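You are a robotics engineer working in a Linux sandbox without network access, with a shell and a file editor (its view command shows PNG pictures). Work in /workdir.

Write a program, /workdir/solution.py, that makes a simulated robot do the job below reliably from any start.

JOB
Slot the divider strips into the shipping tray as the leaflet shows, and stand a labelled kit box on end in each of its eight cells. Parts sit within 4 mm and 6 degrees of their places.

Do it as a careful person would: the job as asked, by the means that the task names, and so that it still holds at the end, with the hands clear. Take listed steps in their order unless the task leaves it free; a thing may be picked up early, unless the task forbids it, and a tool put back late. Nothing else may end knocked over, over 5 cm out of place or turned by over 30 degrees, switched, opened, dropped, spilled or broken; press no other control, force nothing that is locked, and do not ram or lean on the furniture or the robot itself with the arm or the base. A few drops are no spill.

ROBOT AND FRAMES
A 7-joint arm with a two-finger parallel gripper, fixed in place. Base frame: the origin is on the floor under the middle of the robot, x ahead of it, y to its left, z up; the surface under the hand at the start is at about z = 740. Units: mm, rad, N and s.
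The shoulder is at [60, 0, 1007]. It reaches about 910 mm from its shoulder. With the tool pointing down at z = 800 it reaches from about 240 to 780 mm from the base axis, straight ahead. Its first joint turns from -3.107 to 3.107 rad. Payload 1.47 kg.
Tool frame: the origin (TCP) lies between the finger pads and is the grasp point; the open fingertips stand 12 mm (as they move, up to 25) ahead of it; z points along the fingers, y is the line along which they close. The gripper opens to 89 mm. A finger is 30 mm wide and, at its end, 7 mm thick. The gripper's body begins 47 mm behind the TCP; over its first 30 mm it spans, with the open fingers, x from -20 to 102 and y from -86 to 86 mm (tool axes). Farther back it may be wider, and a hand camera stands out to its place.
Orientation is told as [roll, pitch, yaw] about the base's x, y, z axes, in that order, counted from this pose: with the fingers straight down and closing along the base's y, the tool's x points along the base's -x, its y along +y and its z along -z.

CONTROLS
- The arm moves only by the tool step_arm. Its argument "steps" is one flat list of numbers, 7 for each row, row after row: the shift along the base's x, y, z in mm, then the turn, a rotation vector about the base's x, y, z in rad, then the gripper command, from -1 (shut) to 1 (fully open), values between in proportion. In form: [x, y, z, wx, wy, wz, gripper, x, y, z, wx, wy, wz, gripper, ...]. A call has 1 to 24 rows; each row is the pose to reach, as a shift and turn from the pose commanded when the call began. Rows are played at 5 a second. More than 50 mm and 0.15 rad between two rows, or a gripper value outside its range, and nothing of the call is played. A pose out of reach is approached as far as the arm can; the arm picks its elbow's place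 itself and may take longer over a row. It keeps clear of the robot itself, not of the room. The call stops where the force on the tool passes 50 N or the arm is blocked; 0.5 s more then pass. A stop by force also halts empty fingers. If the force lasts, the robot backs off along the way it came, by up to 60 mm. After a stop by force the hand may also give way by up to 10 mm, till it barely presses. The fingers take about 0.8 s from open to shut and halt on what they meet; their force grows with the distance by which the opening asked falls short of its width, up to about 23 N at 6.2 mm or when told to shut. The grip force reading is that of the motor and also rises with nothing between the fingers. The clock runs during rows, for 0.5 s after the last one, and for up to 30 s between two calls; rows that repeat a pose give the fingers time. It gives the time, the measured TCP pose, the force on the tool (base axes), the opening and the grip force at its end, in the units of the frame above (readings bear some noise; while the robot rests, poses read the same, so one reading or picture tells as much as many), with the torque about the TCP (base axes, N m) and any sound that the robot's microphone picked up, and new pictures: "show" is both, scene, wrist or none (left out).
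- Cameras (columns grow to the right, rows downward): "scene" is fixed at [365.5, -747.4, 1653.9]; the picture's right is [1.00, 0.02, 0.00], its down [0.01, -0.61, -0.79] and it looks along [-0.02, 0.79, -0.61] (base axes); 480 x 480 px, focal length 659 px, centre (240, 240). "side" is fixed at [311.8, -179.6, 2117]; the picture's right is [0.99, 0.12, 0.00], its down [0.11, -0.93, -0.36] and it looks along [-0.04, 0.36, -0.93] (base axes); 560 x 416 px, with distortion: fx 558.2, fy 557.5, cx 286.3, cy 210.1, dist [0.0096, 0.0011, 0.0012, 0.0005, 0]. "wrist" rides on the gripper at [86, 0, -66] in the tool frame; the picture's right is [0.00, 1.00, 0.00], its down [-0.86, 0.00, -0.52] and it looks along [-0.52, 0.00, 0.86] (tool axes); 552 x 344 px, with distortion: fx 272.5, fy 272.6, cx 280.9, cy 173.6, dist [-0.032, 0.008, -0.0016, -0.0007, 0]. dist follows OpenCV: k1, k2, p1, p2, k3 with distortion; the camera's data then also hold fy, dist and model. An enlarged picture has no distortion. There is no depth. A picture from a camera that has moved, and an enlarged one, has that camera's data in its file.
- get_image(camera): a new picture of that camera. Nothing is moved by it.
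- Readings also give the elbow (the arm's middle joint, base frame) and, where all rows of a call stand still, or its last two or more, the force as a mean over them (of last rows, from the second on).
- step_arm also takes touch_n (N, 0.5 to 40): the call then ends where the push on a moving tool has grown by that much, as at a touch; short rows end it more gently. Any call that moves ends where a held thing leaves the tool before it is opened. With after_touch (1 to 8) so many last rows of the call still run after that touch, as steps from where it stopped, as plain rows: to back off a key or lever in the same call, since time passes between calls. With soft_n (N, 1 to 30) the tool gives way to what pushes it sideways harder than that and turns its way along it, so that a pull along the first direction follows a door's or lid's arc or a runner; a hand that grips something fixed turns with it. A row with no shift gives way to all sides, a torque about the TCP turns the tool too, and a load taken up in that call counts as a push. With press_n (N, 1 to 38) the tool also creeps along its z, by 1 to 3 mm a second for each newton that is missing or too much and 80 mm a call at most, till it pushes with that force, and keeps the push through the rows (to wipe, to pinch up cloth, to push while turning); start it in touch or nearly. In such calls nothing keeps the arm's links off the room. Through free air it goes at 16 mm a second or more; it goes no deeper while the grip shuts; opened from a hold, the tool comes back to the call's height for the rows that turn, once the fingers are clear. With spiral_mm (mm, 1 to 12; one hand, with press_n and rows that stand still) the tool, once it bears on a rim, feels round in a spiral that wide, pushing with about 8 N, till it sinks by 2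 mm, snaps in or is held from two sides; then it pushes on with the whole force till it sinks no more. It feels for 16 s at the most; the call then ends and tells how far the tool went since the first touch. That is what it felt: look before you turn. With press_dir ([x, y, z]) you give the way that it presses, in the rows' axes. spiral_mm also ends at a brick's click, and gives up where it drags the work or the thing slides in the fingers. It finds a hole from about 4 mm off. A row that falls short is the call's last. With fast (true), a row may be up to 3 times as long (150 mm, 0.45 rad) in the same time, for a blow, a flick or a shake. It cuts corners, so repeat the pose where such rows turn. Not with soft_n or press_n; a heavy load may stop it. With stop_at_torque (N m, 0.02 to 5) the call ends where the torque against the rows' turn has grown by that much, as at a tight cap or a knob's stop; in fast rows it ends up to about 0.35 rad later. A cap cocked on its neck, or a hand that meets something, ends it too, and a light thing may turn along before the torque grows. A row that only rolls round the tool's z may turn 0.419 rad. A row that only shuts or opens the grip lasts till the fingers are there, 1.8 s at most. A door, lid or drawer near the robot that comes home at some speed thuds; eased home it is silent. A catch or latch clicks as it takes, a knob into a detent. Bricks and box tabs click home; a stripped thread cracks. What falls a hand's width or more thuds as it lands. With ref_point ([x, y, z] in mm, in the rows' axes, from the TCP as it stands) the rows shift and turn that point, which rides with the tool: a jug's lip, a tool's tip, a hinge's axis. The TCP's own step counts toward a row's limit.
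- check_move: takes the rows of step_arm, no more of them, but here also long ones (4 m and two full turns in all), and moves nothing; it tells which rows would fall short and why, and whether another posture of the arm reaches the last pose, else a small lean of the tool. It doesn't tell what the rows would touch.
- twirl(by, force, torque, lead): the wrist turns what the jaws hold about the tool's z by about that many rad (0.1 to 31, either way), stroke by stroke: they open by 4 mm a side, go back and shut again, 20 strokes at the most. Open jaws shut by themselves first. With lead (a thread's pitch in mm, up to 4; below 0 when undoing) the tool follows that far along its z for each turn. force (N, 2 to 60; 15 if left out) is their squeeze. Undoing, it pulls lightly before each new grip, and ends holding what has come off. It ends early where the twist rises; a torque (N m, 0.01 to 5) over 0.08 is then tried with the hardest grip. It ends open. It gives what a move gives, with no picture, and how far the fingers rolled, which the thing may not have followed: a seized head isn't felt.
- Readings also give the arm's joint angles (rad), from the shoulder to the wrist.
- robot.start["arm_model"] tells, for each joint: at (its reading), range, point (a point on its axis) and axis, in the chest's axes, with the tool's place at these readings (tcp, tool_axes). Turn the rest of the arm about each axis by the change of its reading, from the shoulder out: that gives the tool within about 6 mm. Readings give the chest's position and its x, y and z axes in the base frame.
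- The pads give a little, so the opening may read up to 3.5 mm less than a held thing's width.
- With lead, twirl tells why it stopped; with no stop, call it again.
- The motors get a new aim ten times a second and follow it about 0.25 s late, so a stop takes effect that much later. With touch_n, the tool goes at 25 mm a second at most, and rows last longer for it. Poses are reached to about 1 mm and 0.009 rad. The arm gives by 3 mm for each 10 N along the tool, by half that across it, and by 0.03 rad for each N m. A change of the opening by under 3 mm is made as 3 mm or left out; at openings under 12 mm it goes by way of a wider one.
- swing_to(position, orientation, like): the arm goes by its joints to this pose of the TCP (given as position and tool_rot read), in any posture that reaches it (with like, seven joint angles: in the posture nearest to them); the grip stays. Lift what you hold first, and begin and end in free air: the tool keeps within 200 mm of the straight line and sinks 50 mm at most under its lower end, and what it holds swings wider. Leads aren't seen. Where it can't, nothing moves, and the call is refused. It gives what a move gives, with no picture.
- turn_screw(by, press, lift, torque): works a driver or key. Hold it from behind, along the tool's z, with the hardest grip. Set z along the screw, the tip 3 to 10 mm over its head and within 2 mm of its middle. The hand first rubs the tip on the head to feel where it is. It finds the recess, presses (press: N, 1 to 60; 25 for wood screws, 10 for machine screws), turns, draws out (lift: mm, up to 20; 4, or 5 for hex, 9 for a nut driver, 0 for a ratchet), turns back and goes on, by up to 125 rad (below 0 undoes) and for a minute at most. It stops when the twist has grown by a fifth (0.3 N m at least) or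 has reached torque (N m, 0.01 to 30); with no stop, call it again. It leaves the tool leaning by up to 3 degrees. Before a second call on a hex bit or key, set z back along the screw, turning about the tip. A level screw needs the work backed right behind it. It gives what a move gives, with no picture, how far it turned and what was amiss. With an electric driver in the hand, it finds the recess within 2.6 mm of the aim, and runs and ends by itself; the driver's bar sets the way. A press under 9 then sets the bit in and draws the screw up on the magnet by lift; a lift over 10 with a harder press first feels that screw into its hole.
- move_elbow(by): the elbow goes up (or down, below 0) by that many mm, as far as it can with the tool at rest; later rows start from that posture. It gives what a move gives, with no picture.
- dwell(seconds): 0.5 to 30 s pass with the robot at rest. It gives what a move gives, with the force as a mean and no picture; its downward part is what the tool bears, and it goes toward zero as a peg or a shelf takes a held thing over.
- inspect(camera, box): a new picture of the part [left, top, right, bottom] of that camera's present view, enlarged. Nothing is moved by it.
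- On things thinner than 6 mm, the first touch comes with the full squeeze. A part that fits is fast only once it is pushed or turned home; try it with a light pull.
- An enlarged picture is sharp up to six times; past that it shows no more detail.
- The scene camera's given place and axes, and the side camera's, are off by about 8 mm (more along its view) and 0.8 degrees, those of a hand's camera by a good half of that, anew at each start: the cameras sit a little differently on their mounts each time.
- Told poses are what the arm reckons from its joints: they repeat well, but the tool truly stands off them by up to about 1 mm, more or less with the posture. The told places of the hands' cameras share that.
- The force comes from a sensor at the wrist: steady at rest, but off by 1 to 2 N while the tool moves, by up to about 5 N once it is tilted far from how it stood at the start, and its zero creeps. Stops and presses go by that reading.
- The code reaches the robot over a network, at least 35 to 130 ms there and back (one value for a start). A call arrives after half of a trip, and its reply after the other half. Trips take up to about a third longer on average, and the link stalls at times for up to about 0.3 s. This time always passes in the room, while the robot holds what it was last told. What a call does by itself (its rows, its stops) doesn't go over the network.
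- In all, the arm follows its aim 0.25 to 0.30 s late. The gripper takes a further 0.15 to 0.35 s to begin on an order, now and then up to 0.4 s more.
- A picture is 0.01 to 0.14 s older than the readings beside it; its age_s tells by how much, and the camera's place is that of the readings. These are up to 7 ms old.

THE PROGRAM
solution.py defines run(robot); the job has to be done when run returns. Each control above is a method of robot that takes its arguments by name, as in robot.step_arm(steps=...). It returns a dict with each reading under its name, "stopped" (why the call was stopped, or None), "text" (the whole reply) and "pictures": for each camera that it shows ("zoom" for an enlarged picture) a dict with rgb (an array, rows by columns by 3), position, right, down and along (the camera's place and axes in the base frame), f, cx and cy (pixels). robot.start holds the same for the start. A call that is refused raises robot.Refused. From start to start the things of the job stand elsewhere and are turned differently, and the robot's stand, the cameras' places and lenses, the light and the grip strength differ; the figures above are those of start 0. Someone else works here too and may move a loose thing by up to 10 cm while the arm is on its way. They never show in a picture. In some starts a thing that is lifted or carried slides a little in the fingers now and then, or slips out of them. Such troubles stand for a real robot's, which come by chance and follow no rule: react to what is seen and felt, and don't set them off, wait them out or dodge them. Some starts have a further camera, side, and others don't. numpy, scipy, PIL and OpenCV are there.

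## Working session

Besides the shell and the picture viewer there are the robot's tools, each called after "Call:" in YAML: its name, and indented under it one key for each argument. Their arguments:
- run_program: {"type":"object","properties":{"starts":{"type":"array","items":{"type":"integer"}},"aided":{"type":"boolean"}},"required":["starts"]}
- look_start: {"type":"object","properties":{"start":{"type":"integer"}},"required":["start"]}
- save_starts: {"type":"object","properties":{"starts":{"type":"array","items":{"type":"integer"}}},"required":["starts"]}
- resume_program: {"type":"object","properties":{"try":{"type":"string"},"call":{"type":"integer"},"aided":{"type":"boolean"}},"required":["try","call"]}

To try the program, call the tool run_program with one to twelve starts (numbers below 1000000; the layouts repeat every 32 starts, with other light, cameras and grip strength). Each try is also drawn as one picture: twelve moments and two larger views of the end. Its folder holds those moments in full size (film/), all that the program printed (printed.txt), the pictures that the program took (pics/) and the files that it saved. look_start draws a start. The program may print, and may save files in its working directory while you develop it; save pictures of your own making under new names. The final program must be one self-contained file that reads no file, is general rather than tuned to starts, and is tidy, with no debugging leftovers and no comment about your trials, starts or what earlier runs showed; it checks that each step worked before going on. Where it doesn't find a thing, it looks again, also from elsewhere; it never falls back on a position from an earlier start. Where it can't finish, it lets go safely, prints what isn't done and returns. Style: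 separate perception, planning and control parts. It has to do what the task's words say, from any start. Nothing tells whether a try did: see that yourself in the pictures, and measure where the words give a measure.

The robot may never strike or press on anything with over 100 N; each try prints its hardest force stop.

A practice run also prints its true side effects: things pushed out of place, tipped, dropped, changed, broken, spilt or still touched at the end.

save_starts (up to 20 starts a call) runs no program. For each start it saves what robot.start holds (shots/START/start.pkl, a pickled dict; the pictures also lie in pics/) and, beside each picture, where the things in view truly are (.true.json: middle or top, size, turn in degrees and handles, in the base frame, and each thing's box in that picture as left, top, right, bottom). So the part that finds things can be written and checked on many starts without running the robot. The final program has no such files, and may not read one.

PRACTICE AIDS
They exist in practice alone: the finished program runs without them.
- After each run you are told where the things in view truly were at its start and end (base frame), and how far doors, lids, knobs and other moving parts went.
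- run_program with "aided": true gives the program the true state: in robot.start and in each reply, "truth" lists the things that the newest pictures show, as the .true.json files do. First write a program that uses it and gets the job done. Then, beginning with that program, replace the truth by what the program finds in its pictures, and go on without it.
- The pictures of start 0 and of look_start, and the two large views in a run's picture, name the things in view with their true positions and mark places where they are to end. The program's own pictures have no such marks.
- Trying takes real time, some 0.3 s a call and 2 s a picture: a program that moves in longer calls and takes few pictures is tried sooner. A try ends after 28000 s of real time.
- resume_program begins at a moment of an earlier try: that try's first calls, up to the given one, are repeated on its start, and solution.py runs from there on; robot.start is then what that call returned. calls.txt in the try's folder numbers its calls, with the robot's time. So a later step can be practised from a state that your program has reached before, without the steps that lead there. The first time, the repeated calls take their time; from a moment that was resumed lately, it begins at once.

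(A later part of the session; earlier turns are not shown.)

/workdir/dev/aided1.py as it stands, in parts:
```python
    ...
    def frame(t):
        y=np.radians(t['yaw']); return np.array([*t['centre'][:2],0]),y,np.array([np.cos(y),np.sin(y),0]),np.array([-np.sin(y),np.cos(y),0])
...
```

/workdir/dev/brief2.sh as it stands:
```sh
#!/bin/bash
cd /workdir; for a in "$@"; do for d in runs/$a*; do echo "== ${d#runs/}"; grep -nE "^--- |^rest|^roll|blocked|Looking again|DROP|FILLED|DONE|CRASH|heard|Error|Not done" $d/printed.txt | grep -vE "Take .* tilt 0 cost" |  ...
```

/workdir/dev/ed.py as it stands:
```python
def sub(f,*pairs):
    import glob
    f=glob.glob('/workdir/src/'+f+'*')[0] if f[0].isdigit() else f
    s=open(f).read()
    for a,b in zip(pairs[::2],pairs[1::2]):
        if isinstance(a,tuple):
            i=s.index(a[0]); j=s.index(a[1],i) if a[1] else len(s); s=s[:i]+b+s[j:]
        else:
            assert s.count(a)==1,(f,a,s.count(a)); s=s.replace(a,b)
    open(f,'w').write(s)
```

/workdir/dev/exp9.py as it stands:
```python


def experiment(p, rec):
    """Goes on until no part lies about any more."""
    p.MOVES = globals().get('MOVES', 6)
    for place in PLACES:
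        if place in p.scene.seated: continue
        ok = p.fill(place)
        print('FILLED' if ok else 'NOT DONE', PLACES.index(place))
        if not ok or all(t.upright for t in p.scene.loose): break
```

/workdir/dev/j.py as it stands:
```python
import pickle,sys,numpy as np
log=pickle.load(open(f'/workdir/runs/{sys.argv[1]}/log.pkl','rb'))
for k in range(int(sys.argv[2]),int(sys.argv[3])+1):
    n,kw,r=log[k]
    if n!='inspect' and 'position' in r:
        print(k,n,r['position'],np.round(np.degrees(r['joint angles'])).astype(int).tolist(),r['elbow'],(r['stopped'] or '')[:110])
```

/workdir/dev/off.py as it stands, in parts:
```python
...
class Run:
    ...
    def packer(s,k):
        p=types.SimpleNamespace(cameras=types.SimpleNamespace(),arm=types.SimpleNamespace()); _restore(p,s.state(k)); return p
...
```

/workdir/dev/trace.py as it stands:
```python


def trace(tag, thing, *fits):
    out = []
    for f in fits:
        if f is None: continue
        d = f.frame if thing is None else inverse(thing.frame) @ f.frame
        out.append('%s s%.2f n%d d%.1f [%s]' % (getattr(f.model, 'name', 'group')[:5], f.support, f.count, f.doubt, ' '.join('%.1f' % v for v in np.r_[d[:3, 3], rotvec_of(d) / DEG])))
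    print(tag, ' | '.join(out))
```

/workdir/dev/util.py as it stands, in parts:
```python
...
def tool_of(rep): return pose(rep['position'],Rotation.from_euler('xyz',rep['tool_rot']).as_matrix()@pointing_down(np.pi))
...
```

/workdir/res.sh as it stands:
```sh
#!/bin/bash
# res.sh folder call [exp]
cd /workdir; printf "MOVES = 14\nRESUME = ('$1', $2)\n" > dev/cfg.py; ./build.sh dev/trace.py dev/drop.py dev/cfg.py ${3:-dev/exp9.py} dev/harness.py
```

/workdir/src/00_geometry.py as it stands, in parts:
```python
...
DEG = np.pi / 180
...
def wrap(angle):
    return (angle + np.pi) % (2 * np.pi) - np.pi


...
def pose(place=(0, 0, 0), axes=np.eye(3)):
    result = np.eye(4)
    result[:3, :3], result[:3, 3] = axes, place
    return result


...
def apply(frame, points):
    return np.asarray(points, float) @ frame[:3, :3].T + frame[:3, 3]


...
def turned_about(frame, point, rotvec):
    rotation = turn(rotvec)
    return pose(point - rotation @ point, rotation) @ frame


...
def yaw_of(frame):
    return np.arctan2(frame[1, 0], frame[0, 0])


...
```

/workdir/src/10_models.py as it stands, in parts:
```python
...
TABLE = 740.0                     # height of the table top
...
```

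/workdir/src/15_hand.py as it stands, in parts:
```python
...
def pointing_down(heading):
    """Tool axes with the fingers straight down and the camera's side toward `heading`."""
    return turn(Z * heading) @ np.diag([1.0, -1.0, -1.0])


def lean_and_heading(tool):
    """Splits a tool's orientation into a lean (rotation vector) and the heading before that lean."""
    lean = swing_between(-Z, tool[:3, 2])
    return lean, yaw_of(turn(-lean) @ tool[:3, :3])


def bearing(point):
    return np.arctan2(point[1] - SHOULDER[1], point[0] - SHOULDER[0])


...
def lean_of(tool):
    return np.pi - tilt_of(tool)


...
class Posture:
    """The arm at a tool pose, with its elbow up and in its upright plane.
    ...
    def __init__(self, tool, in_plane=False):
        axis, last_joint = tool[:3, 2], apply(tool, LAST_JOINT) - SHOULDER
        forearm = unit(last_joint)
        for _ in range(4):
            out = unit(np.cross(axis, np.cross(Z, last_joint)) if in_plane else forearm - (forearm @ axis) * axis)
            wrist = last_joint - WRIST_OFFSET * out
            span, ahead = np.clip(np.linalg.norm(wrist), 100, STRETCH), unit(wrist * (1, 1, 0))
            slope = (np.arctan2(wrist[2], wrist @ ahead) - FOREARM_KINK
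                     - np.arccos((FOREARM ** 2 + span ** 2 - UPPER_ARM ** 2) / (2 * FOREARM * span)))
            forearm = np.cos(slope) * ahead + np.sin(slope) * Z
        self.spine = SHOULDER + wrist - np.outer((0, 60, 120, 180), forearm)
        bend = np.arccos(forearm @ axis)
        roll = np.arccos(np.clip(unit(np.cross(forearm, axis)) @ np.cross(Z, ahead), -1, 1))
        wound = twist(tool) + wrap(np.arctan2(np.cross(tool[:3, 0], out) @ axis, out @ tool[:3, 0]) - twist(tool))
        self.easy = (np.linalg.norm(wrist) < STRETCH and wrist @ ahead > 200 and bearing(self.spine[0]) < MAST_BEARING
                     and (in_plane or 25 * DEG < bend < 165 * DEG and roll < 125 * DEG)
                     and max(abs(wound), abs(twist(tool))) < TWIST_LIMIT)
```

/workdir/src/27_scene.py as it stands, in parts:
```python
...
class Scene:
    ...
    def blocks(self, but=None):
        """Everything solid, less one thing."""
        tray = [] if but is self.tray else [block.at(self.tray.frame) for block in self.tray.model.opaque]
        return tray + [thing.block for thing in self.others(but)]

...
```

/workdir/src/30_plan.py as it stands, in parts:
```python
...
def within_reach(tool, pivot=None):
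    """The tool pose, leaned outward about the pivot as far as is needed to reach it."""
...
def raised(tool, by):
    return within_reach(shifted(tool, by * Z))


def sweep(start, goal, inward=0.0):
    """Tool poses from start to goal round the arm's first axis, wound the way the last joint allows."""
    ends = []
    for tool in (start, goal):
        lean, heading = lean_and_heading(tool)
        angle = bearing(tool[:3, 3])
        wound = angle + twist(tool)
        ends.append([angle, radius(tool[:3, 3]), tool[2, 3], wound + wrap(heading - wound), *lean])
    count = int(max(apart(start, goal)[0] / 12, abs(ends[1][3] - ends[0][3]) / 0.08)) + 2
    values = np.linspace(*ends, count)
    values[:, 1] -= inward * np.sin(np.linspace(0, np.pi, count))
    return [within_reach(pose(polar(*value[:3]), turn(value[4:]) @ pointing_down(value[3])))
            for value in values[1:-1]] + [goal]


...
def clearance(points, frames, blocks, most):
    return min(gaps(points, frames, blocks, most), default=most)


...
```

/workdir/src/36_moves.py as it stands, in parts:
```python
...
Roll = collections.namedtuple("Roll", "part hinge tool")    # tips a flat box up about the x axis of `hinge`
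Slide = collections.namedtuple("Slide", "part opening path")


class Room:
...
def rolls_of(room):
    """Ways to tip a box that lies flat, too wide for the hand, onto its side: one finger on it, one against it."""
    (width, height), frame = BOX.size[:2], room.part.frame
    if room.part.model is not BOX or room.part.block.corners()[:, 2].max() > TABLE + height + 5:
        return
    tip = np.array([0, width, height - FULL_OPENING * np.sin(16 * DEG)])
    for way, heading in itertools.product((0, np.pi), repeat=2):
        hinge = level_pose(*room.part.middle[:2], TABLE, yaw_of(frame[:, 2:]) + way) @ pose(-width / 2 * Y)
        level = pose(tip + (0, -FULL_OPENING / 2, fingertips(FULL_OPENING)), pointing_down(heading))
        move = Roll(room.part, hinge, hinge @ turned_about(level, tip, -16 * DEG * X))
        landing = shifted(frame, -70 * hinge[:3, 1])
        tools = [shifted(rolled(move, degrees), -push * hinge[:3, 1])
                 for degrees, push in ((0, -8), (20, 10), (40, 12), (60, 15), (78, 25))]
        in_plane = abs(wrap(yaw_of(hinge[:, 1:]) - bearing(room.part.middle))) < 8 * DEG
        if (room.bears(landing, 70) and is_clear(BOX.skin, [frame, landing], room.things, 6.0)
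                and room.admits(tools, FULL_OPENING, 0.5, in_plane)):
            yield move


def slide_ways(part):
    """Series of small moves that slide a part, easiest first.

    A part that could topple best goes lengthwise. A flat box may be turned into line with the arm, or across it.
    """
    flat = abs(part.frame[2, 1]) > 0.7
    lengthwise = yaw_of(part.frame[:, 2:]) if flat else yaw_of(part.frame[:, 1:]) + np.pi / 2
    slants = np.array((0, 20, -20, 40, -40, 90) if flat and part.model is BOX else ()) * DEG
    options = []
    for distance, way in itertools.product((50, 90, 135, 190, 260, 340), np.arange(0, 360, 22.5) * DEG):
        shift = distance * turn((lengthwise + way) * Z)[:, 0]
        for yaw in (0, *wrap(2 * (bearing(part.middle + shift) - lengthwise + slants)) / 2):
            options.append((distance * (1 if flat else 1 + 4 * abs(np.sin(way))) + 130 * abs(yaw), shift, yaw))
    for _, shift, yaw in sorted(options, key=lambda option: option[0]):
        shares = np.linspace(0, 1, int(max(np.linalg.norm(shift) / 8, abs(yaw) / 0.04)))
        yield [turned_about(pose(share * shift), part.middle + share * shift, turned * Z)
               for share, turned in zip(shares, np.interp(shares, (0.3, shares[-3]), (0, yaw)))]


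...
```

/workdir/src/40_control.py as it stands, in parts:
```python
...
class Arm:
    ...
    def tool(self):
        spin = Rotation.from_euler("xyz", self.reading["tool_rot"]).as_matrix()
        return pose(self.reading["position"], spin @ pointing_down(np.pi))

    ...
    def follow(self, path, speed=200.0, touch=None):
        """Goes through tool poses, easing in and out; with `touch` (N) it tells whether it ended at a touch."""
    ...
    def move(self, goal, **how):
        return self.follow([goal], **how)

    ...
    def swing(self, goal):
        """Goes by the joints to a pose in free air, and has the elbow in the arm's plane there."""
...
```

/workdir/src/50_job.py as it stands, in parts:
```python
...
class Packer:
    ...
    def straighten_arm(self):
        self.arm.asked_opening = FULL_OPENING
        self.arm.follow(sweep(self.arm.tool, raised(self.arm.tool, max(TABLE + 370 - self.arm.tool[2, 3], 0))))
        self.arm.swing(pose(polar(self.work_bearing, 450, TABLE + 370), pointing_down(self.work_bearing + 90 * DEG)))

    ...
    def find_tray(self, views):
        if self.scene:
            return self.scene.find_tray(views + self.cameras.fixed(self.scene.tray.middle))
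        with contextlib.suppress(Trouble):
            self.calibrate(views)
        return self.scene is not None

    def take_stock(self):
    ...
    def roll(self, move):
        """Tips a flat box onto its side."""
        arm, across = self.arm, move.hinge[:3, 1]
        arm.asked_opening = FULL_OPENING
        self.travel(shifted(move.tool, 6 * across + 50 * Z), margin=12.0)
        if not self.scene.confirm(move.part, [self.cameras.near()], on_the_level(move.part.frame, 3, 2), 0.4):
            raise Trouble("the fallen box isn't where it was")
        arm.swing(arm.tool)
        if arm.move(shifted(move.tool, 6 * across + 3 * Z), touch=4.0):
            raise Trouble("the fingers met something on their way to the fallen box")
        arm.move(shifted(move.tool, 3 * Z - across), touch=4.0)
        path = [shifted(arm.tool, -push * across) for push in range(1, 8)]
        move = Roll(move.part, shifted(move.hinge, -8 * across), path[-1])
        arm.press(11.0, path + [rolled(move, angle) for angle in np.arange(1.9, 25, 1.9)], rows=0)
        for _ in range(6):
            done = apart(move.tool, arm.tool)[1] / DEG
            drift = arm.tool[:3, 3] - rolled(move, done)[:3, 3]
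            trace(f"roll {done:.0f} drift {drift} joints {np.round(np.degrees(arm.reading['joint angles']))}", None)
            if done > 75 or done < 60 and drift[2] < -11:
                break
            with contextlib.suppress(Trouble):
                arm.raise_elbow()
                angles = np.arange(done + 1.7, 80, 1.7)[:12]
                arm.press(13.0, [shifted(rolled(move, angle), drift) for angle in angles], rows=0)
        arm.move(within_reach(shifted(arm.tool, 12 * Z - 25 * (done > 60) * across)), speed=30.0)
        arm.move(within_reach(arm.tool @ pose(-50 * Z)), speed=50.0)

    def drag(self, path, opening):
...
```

```bash
cd /workdir && dev/brief2.sh 052
```

```text
== 052_start96
24:--- place 11 Slide [117.76 624.52 760.72] tilt 90 
61:--- place 11 Slide [157.14 609.59 760.77] tilt 90 
98:--- place 11 Roll [160.79 569.79 760.41] tilt 90 
107:roll 25 drift [ 1.16  4.44 -5.62] joints [ 78.  25.   3. 116.  -5.  30. -78.] 
109:roll 46 drift [ 1.58  5.68 -4.65] joints [ 98.  19. -19. 138. -18.  -6. -63.] 
110:  #529 t988 [142.1, 511.0, 809.7] [0.79, 0.0, -0.311] [1.7, 0.1, 0.2] 88.7 row 11: the arm was blocked (hand on something ou
111:roll 61 drift [ 1.77  5.6  -2.9 ] joints [120.  28. -37. 149.  -3. -35. -66.] 
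113:  #531 t991 [137.6, 498.9, 806.5] [1.007, -0.002, -0.311] [1.4, -0.5, -1.2] 88.7 row 9: the arm was blocked (hand on something out
114:roll 74 drift [ 1.97  8.14 -2.12] joints [114.  37. -26. 151.   9. -58. -71.] 
117:roll 80 drift [ 2.73 11.17 -2.86] joints [106.  43. -16. 149.  15. -71. -75.] 
123:Looking again: the arm fell short of its goal.
126:Looking again: the arm fell short of its goal.
129:Looking again: the arm fell short of its goal.
132:Looking again: the arm fell short of its goal.
135:Looking again: the arm fell short of its goal.
138:Looking again: the arm fell short of its goal.
141:Looking again: the arm fell short of its goal.
144:Looking again: the arm fell short of its goal.
147:Looking again: the arm fell short of its goal.
150:Looking again: the arm fell short of its goal.
153:Looking again: the arm fell short of its goal.
154:NOT DONE 11
```

```bash
cd /workdir && python3 dev/j.py 052_start96 519 540 | cut -c1-190; sed -n 121,126p runs/052_start96/printed.txt | cut -c1-330
```

```text
520 step_arm [534.3, 329.7, 965.9] [46, 22, -14, 89, 7, 70, -92] [178.2, 104.1, 1260.0] 
521 step_arm [165.4, 584.1, 876.2] [76, 44, 5, 67, -1, 85, -82] [113.9, 233.9, 1183.2] 
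522 step_arm [165.7, 584.6, 831.8] [77, 46, 3, 70, 0, 79, -82] [112.8, 241.0, 1173.0] 
524 swing_to [165.6, 584.5, 831.9] [77, 46, 3, 71, 0, 79, -82] [112.8, 241.0, 1173.0] 
525 step_arm [165.7, 584.7, 783.9] [77, 50, 3, 72, -1, 74, -82] [116.1, 251.0, 1157.0] 
526 step_arm [163.6, 577.8, 784.3] [77, 48, 4, 76, -1, 73, -83] [115.1, 245.9, 1164.7] 
527 step_arm [155.3, 552.8, 799.1] [78, 25, 3, 116, -5, 30, -78] [93.9, 169.9, 1248.9] 
528 step_arm [147.8, 529.4, 808.2] [98, 19, -19, 138, -18, -6, -63] [58.1, 143.9, 1266.8] 
529 step_arm [142.1, 511.0, 809.7] [120, 28, -37, 149, -3, -35, -66] [1.9, 166.0, 1248.1] stopped in row 11: the arm was blocked (hand on something outside); the commanded pose is now the me
530 move_elbow [141.4, 511.0, 809.8] [113, 26, -29, 149, 3, -35, -74] [18.1, 165.1, 1251.1] 
531 step_arm [137.6, 498.9, 806.5] [114, 37, -26, 151, 9, -58, -71] [-6.0, 205.1, 1212.8] stopped in row 9: the arm was blocked (hand on something outside); the commanded pose is now the mea
532 move_elbow [137.5, 499.0, 806.6] [106, 35, -17, 151, 12, -59, -78] [17.9, 204.9, 1217.9] 
533 step_arm [136.1, 494.9, 802.5] [106, 43, -16, 149, 15, -71, -75] [11.1, 230.0, 1189.0] 
534 step_arm [128.2, 469.3, 806.1] [107, 40, -16, 155, 16, -72, -75] [8.0, 221.1, 1199.9] 
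535 step_arm [114.9, 427.7, 829.5] [109, 33, -14, 164, 19, -75, -76] [4.9, 195.8, 1223.9] 
536 step_arm [115.0, 427.7, 829.4] [109, 33, -14, 164, 19, -75, -76] [4.9, 195.8, 1223.9] 
537 step_arm [98.7, 376.3, 856.6] [113, 25, -11, 175, 26, -77, -76] [1.8, 158.8, 1252.0] 
538 step_arm [98.0, 376.4, 933.8] [88, -9, 21, 179, 39, -53, -94] [41.1, 4.9, 1303.9] 
539 step_arm [98.0, 376.2, 934.0] [88, -9, 22, 179, 39, -53, -94] [41.0, 4.0, 1304.0] 
540 step_arm [98.0, 376.2, 934.0] [88, -9, 22, 179, 39, -53, -94] [41.0, 4.0, 1304.0] 
  #537 t1001 [98.7, 376.3, 856.6] [1.096, 0.0, -0.312] [1.3, -0.7, -2.0] 88.7 
  #538 t1003 [98.0, 376.4, 933.8] [1.094, 0.0, -0.312] [1.2, -0.2, -2.3] 88.7  out of reach, approached as far as the arm can: row 4 (row 4: the arm would meet the robot's body; short by 20.0 mm and 0.0 rad)
Looking again: the arm fell short of its goal.
  #539 t1004 [98.0, 376.2, 934.0] [1.094, 0.0, -0.312] [1.1, -0.8, -2.4] 88.7 
  #540 t1005 [98.0, 376.2, 934.0] [1.094, 0.0, -0.312] [1.0, -0.8, -2.3] 88.7  out of reach, approached as far as the arm can: row 2 (row 2: the arm would meet the robot's body; short by 9.0 mm and 0.0 rad)
Looking again: the arm fell short of its goal.
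```

```bash
cd /workdir && python3 - <<'EOF'
exec(open('/workdir/dev/ed.py').read())
sub('36', "in_plane = abs(wrap(yaw_of(hinge[:, 1:]) - bearing(room.part.middle))) < 8 * DEG", "in_plane = abs(wrap(yaw_of(hinge[:, 1:]) - bearing(room.part.middle) - VEER * DEG)) < 6 * DEG",
"(0, 20, -20, 40, -40, 90) if flat", "(0, 20, -20, 40, -40, 90 + VEER) if flat",
'''Slide = collections.namedtuple("Slide", "part opening path")
''','''Slide = collections.namedtuple("Slide", "part opening path")
VEER = 9   # degrees to the right; a box that is tipped toward the robot this way leads the elbow away from the mast
''')
sub('15', "wrist @ ahead > 200 and", "wrist @ ahead > 200 + 130 * in_plane and")
sub('30', '''def sweep(start''', '''def way_up(tool, height):
    """Tool poses that lift the hand off the work and then bring it upright at a height."""
    rise = max(height - tool[2, 3], 0)
    clear = raised(tool, min(rise, 50 if lean_of(tool) > 40 * DEG else 150))
    top = raised(pose(tool[:3, 3], pointing_down(lean_and_heading(tool)[1])), rise)
    return sweep(tool, clear) + sweep(clear, top)


def sweep(start''')
sub('50', "self.arm.follow(sweep(self.arm.tool, raised(self.arm.tool, max(TABLE + 370 - self.arm.tool[2, 3], 0))))",
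'''with contextlib.suppress(Trouble):
            self.arm.follow(way_up(self.arm.tool, TABLE + 370))
        if self.arm.tool[2, 3] < TABLE + 320:
            self.arm.swing(way_up(self.arm.tool, TABLE + 370)[-1])''',
'''        arm.move(within_reach(arm.tool @ pose(-50 * Z)), speed=50.0)
''', '')
EOF
python3 dev/t13.py 046_start96:413 046_start98:465; ./res.sh 046_start96 413
```

```text
046_start96:413 S48 R T1>0 T15>75 T0| 20s
046_start98:465 S48 R T15>75 T0| 16s
2366 solution.py
```

Call:
resume_program:
  try: "046_start96"
  call: 413
  aided: true

```text
start 96: the program ran to its end; ended at 1328 s after 293 calls; force stops 0; side effects: sh kit4 is still touched; picture: runs/053_start96/film.png
truly, at the start (base frame, mm): shipping tray middle [355.0, 355.0, 775.0], turned -45.0 degrees; white divider strip middle [497.0, 24.0, 789.0], turned -26.0 degrees; beige divider strip middle [523.0, 78.0, 789.0], turned -26.0 degrees; beige divider strip middle [549.0, 132.0, 789.0], turned -26.0 degrees; beige divider strip middle [575.0, 186.0, 789.0], turned -26.0 degrees; labelled kit box middle [132.0, 364.0, 815.0], turned -38.0 degrees; labelled kit box middle [184.0, 471.0, 815.0], turned -47.0 degrees; labelled kit box middle [233.0, 534.0, 815.0], turned -44.0 degrees; labelled kit box middle [325.0, 629.0, 815.0], turned -72.0 degrees; labelled kit box middle [13.0, 532.0, 815.0], turned -51.0 degrees; labelled kit box middle [53.0, 587.0, 815.0], turned -47.0 degrees; labelled kit box middle [125.0, 631.0, 815.0], turned -59.0 degrees; labelled kit box middle [210.0, 713.0, 815.0], turned -64.0 degrees; leaflet middle [637.0, 411.0, 873.0], turned -44.0 degrees; strip holder middle [536.0, 105.0, 751.0], turned -26.0 degrees
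truly, at the end (base frame, mm): shipping tray middle [356.0, 353.0, 775.0], turned -45.0 degrees; white divider strip middle [356.0, 352.0, 791.0], turned 45.0 degrees; beige divider strip middle [320.0, 318.0, 791.0], turned 135.0 degrees; beige divider strip middle [356.0, 353.0, 791.0], turned 135.0 degrees; beige divider strip middle [392.0, 388.0, 791.0], turned 135.0 degrees; labelled kit box middle [446.0, 368.0, 820.0], turned -45.0 degrees; labelled kit box middle [336.0, 409.0, 820.0], turned -44.0 degrees; labelled kit box middle [374.0, 442.0, 820.0], turned -45.0 degrees; labelled kit box middle [265.0, 338.0, 820.0], turned -45.0 degrees; labelled kit box middle [97.0, 536.0, 827.0], turned -163.0 degrees; labelled kit box middle [410.0, 333.0, 820.0], turned -45.0 degrees; labelled kit box middle [301.0, 373.0, 820.0], turned -45.0 degrees; labelled kit box middle [374.0, 298.0, 820.0], turned -45.0 degrees
```

```bash
cd /workdir && dev/brief2.sh 053
```

```text
== 053_start96
24:--- place 11 Slide [117.69 624.45 760.87] tilt 90 
61:--- place 11 Slide [ 71.88 620.92 761.27] tilt 90 
69:Looking again: a move was refused: row 3 steps farther than a row can; nothing moved.
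94:--- place 11 Slide [ 71.87 622.01 761.09] tilt 90 
102:Looking again: a move was refused: row 3 steps farther than a row can; nothing moved.
127:--- place 11 Slide [ 71.82 622.63 761.1 ] tilt 90 
164:--- place 11 Roll [ 59.7  542.4  760.71] tilt 90 
173:roll 24 drift [-0.61  3.06 -5.77] joints [ 84.  29.   2. 107.   9.  46. -24.] 
175:roll 45 drift [-0.76  3.05 -4.69] joints [ 69.  38.   8.  92.  22.  66. -39.] 
177:roll 66 drift [-0.61  2.27 -2.59] joints [ 59.  54.  13.  71.  29.  87. -43.] 
179:roll 74 drift [-0.22  1.3  -1.69] joints [ 56.  63.  15.  60.  31.  96. -43.] 
181:roll 79 drift [-0.27  3.02 -1.62] joints [ 55.  70.  17.  50.  32. 103. -41.] 
210:--- place 11 Take [140.06 563.68 789.5 ] tilt 90 cost 46 open 64.0 depth None lean 15 
217:rest [ 89.99 514.6  740.  ] tilt 0 lean 75 
223:  #650 t1248 [120.3, 530.1, 839.6] [0.087, 1.279, 0.384] [1.3, -0.9, 0.9] 42.0 row 1: the arm was blocked (forearm on something 
224:Looking again: the arm stopped in row 1: the arm was blocked (forearm on something outside); the commanded pose is now the measured one.
225:rest [ 91.8  517.87 740.  ] tilt 0 lean 75 
231:  #656 t1258 [124.2, 536.3, 839.9] [0.108, 1.272, 0.396] [1.2, -0.9, 0.8] 42.0 row 1: the arm was blocked (forearm on something 
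232:Looking again: the arm stopped in row 1: the arm was blocked (forearm on something outside); the commanded pose is now the measured one.
233:rest [ 91.8  517.87 740.  ] tilt 0 lean 75 
239:  #662 t1268 [123.3, 537.9, 836.5] [0.125, 1.269, 0.419] [1.3, -0.6, 1.0] 42.0 row 1: the arm was blocked (forearm on something 
240:Looking again: the arm stopped in row 1: the arm was blocked (forearm on something outside); the commanded pose is now the measured one.
241:rest [ 91.8  517.87 740.  ] tilt 0 lean 75 
247:  #668 t1278 [123.9, 537.7, 837.0] [0.14, 1.264, 0.431] [1.2, -0.3, 0.8] 42.0 row 1: the arm was blocked (forearm on something 
248:Looking again: the arm stopped in row 1: the arm was blocked (forearm on something outside); the commanded pose is now the measured one.
249:rest [ 91.8  517.87 740.  ] tilt 0 lean 75 
255:  #674 t1288 [123.9, 537.7, 837.5] [0.103, 1.272, 0.4] [0.7, -1.2, 0.7] 42.0 row 1: the arm was blocked (forearm on something 
256:Looking again: the arm stopped in row 1: the arm was blocked (forearm on something outside); the commanded pose is now the measured one.
257:rest [ 91.8  517.87 740.  ] tilt 0 lean 75 
265:  #683 t1300 [122.7, 535.7, 830.6] [0.107, 1.274, 0.41] [1.1, -0.8, 0.8] 42.0 row 1: the arm was blocked (forearm on something 
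266:Looking again: the arm stopped in row 1: the arm was blocked (forearm on something outside); the commanded pose is now the measured one.
267:rest [ 91.76 520.39 740.  ] tilt 0 lean 75 
273:  #690 t1309 [121.9, 537.5, 830.1] [0.118, 1.281, 0.421] [1.1, -0.9, 0.8] 42.0 row 1: the arm was blocked (forearm on something 
274:Looking again: the arm stopped in row 1: the arm was blocked (forearm on something outside); the commanded pose is now the measured one.
275:rest [ 92.89 523.46 740.  ] tilt 0 lean 75 
281:  #697 t1318 [122.7, 539.4, 830.8] [0.101, 1.281, 0.396] [1.1, -1.0, 0.7] 42.0 row 1: the arm was blocked (forearm on something 
282:Looking again: the arm stopped in row 1: the arm was blocked (forearm on something outside); the commanded pose is now the measured one.
283:rest [ 93.62 526.58 740.  ] tilt 0 lean 75 
289:  #704 t1328 [124.6, 544.3, 830.8] [0.089, 1.276, 0.377] [1.2, -1.1, 0.8] 42.0 row 1: the arm was blocked (forearm on something 
290:Looking again: the arm stopped in row 1: the arm was blocked (forearm on something outside); the commanded pose is now the measured one.
291:NOT DONE 11
```

```bash
cd /workdir && cat > dev/fk.py <<'EOF'
exec(open('/workdir/dev/off.py').read())
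R=Run(sys.argv[1]); M=pickle.load(open(R.d+'/first.pkl','rb'))['arm_model']
def fk(q):
    T=np.eye(4); pts=[]
    for a,p,ax,qq in zip(M['at'],M['point'],M['axis'],q):
        pts.append(apply(T,p)); T=T@turned_about(np.eye(4),np.array(p),np.array(ax)*(qq-a))
    return np.array(pts+[apply(T,M['tcp'])])+(0,0,1007)
for k in range(int(sys.argv[2]),int(sys.argv[3])+1):
    n,kw,r=R.log[k]
    if n!='inspect' and 'position' in r:
        P=fk(r['joint angles']); T=tool_of(r); sc=R.packer(k).scene; B=[b for b in sc.blocks() if np.linalg.norm(b.frame[:2,3]-T[:2,3])>100]
        print(k,T[:3,3].round(),round(lean_of(T)/DEG),np.round(np.degrees(r['joint angles'])).astype(int),'wrist',P[5].round(),'model',Posture(T).spine[0].round(),'gap',round(clearance([P[5]],[np.eye(4)],B,300)))
EOF
python3 dev/fk.py 053_start96 640 651
```

```text
640 [139. 567. 817.] 15 [ 85  40  -1  83  -5  71 -17] wrist [ 118.  556. 1074.] model [ 118.  556. 1074.] gap 274
641 [139. 567. 841.] 15 [ 84  39   0  81  -5  74 -17] wrist [ 117.  556. 1098.] model [ 118.  557. 1098.] gap 292
644 [139. 567. 959.] 15 [ 84  34   1  69  -6  91 -18] wrist [ 116.  557. 1216.] model [ 116.  556. 1216.] gap 300
645 [116. 523. 959.] 75 [  45   56   31   63   34  112 -123] wrist [ 351.  532. 1063.] model [ 347.  538. 1073.] gap 172
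646 [116. 523. 959.] 75 [  51   54   20   63   41  116 -127] wrist [ 349.  534. 1068.] model [ 347.  538. 1073.] gap 178
647 [118. 526. 840.] 74 [  54   65   17   61   37  108 -136] wrist [346. 540. 960.] model [343. 544. 965.] gap 79
650 [120. 530. 840.] 73 [  53   65   17   60   36  108 -136] wrist [348. 542. 960.] model [345. 546. 966.] gap 81
651 [120. 530. 958.] 74 [  50   55   21   61   39  114 -127] wrist [ 353.  535. 1071.] model [ 349.  539. 1076.] gap 180
```

```bash
cd /workdir && ls runs/053_start96/film | tail -2; python3 - <<'EOF'
from PIL import Image
im=Image.open('/workdir/runs/053_start96/film.png'); print(im.size); im.crop((100,600,560,1000)).resize((920,800),Image.BICUBIC).save('/workdir/viz/a.png')
EOF
```

```text
10_1291s.png
11_1328s.png
(1280, 1000)
```

View /workdir/viz/a.png

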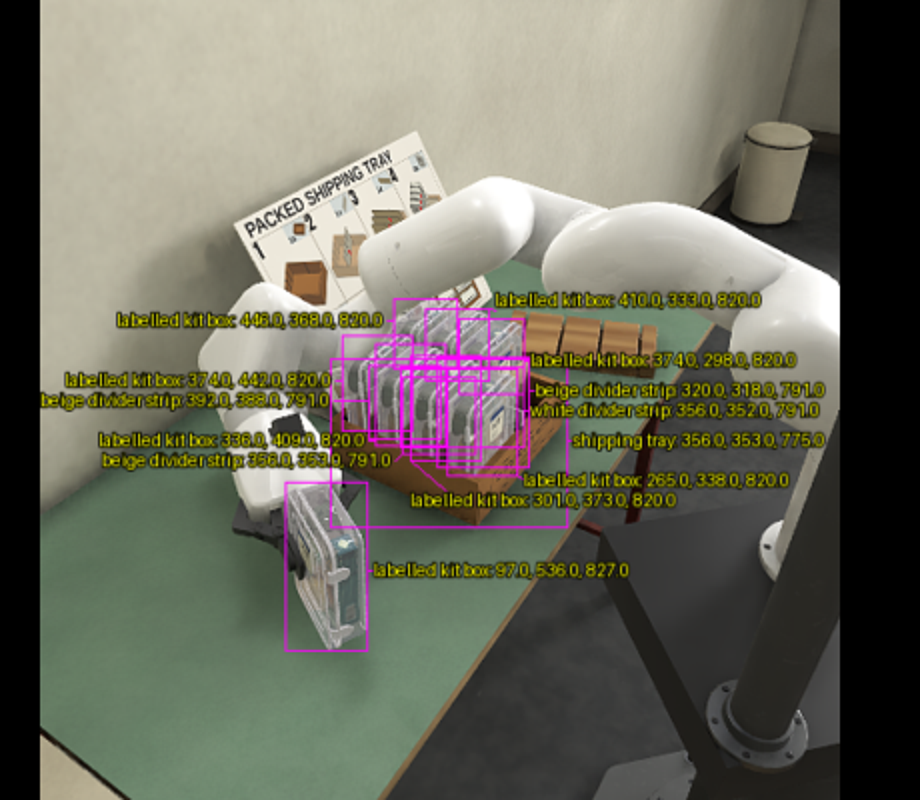

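```bash
cd /workdir && ls && wc -l src/*.py && cat build.sh final.sh res.sh
```

```text
__pycache__
build.sh
dev
final.sh
keep
mont.py
pics
res.sh
runs
shots
solution.py
src
start0
viz
   146 src/00_geometry.py
   217 src/10_models.py
   111 src/15_hand.py
   265 src/20_fit.py
   210 src/25_find.py
   228 src/27_scene.py
    99 src/30_plan.py
   122 src/33_grips.py
   262 src/36_moves.py
   149 src/40_control.py
   437 src/50_job.py
  2246 total
#!/bin/bash
# build.sh [extra files...]
cd /workdir; cat src/*.py "$@" > solution.py; python3 -m py_compile solution.py && wc -l solution.py
#!/bin/bash
cd /workdir; cat src/*.py | grep -vE '^\s*trace\(|# dev$' > solution.py; python3 -m py_compile solution.py && wc -l solution.py
#!/bin/bash
# res.sh folder call [exp]
cd /workdir; printf "MOVES = 14\nRESUME = ('$1', $2)\n" > dev/cfg.py; ./build.sh dev/trace.py dev/drop.py dev/cfg.py ${3:-dev/exp9.py} dev/harness.py
```

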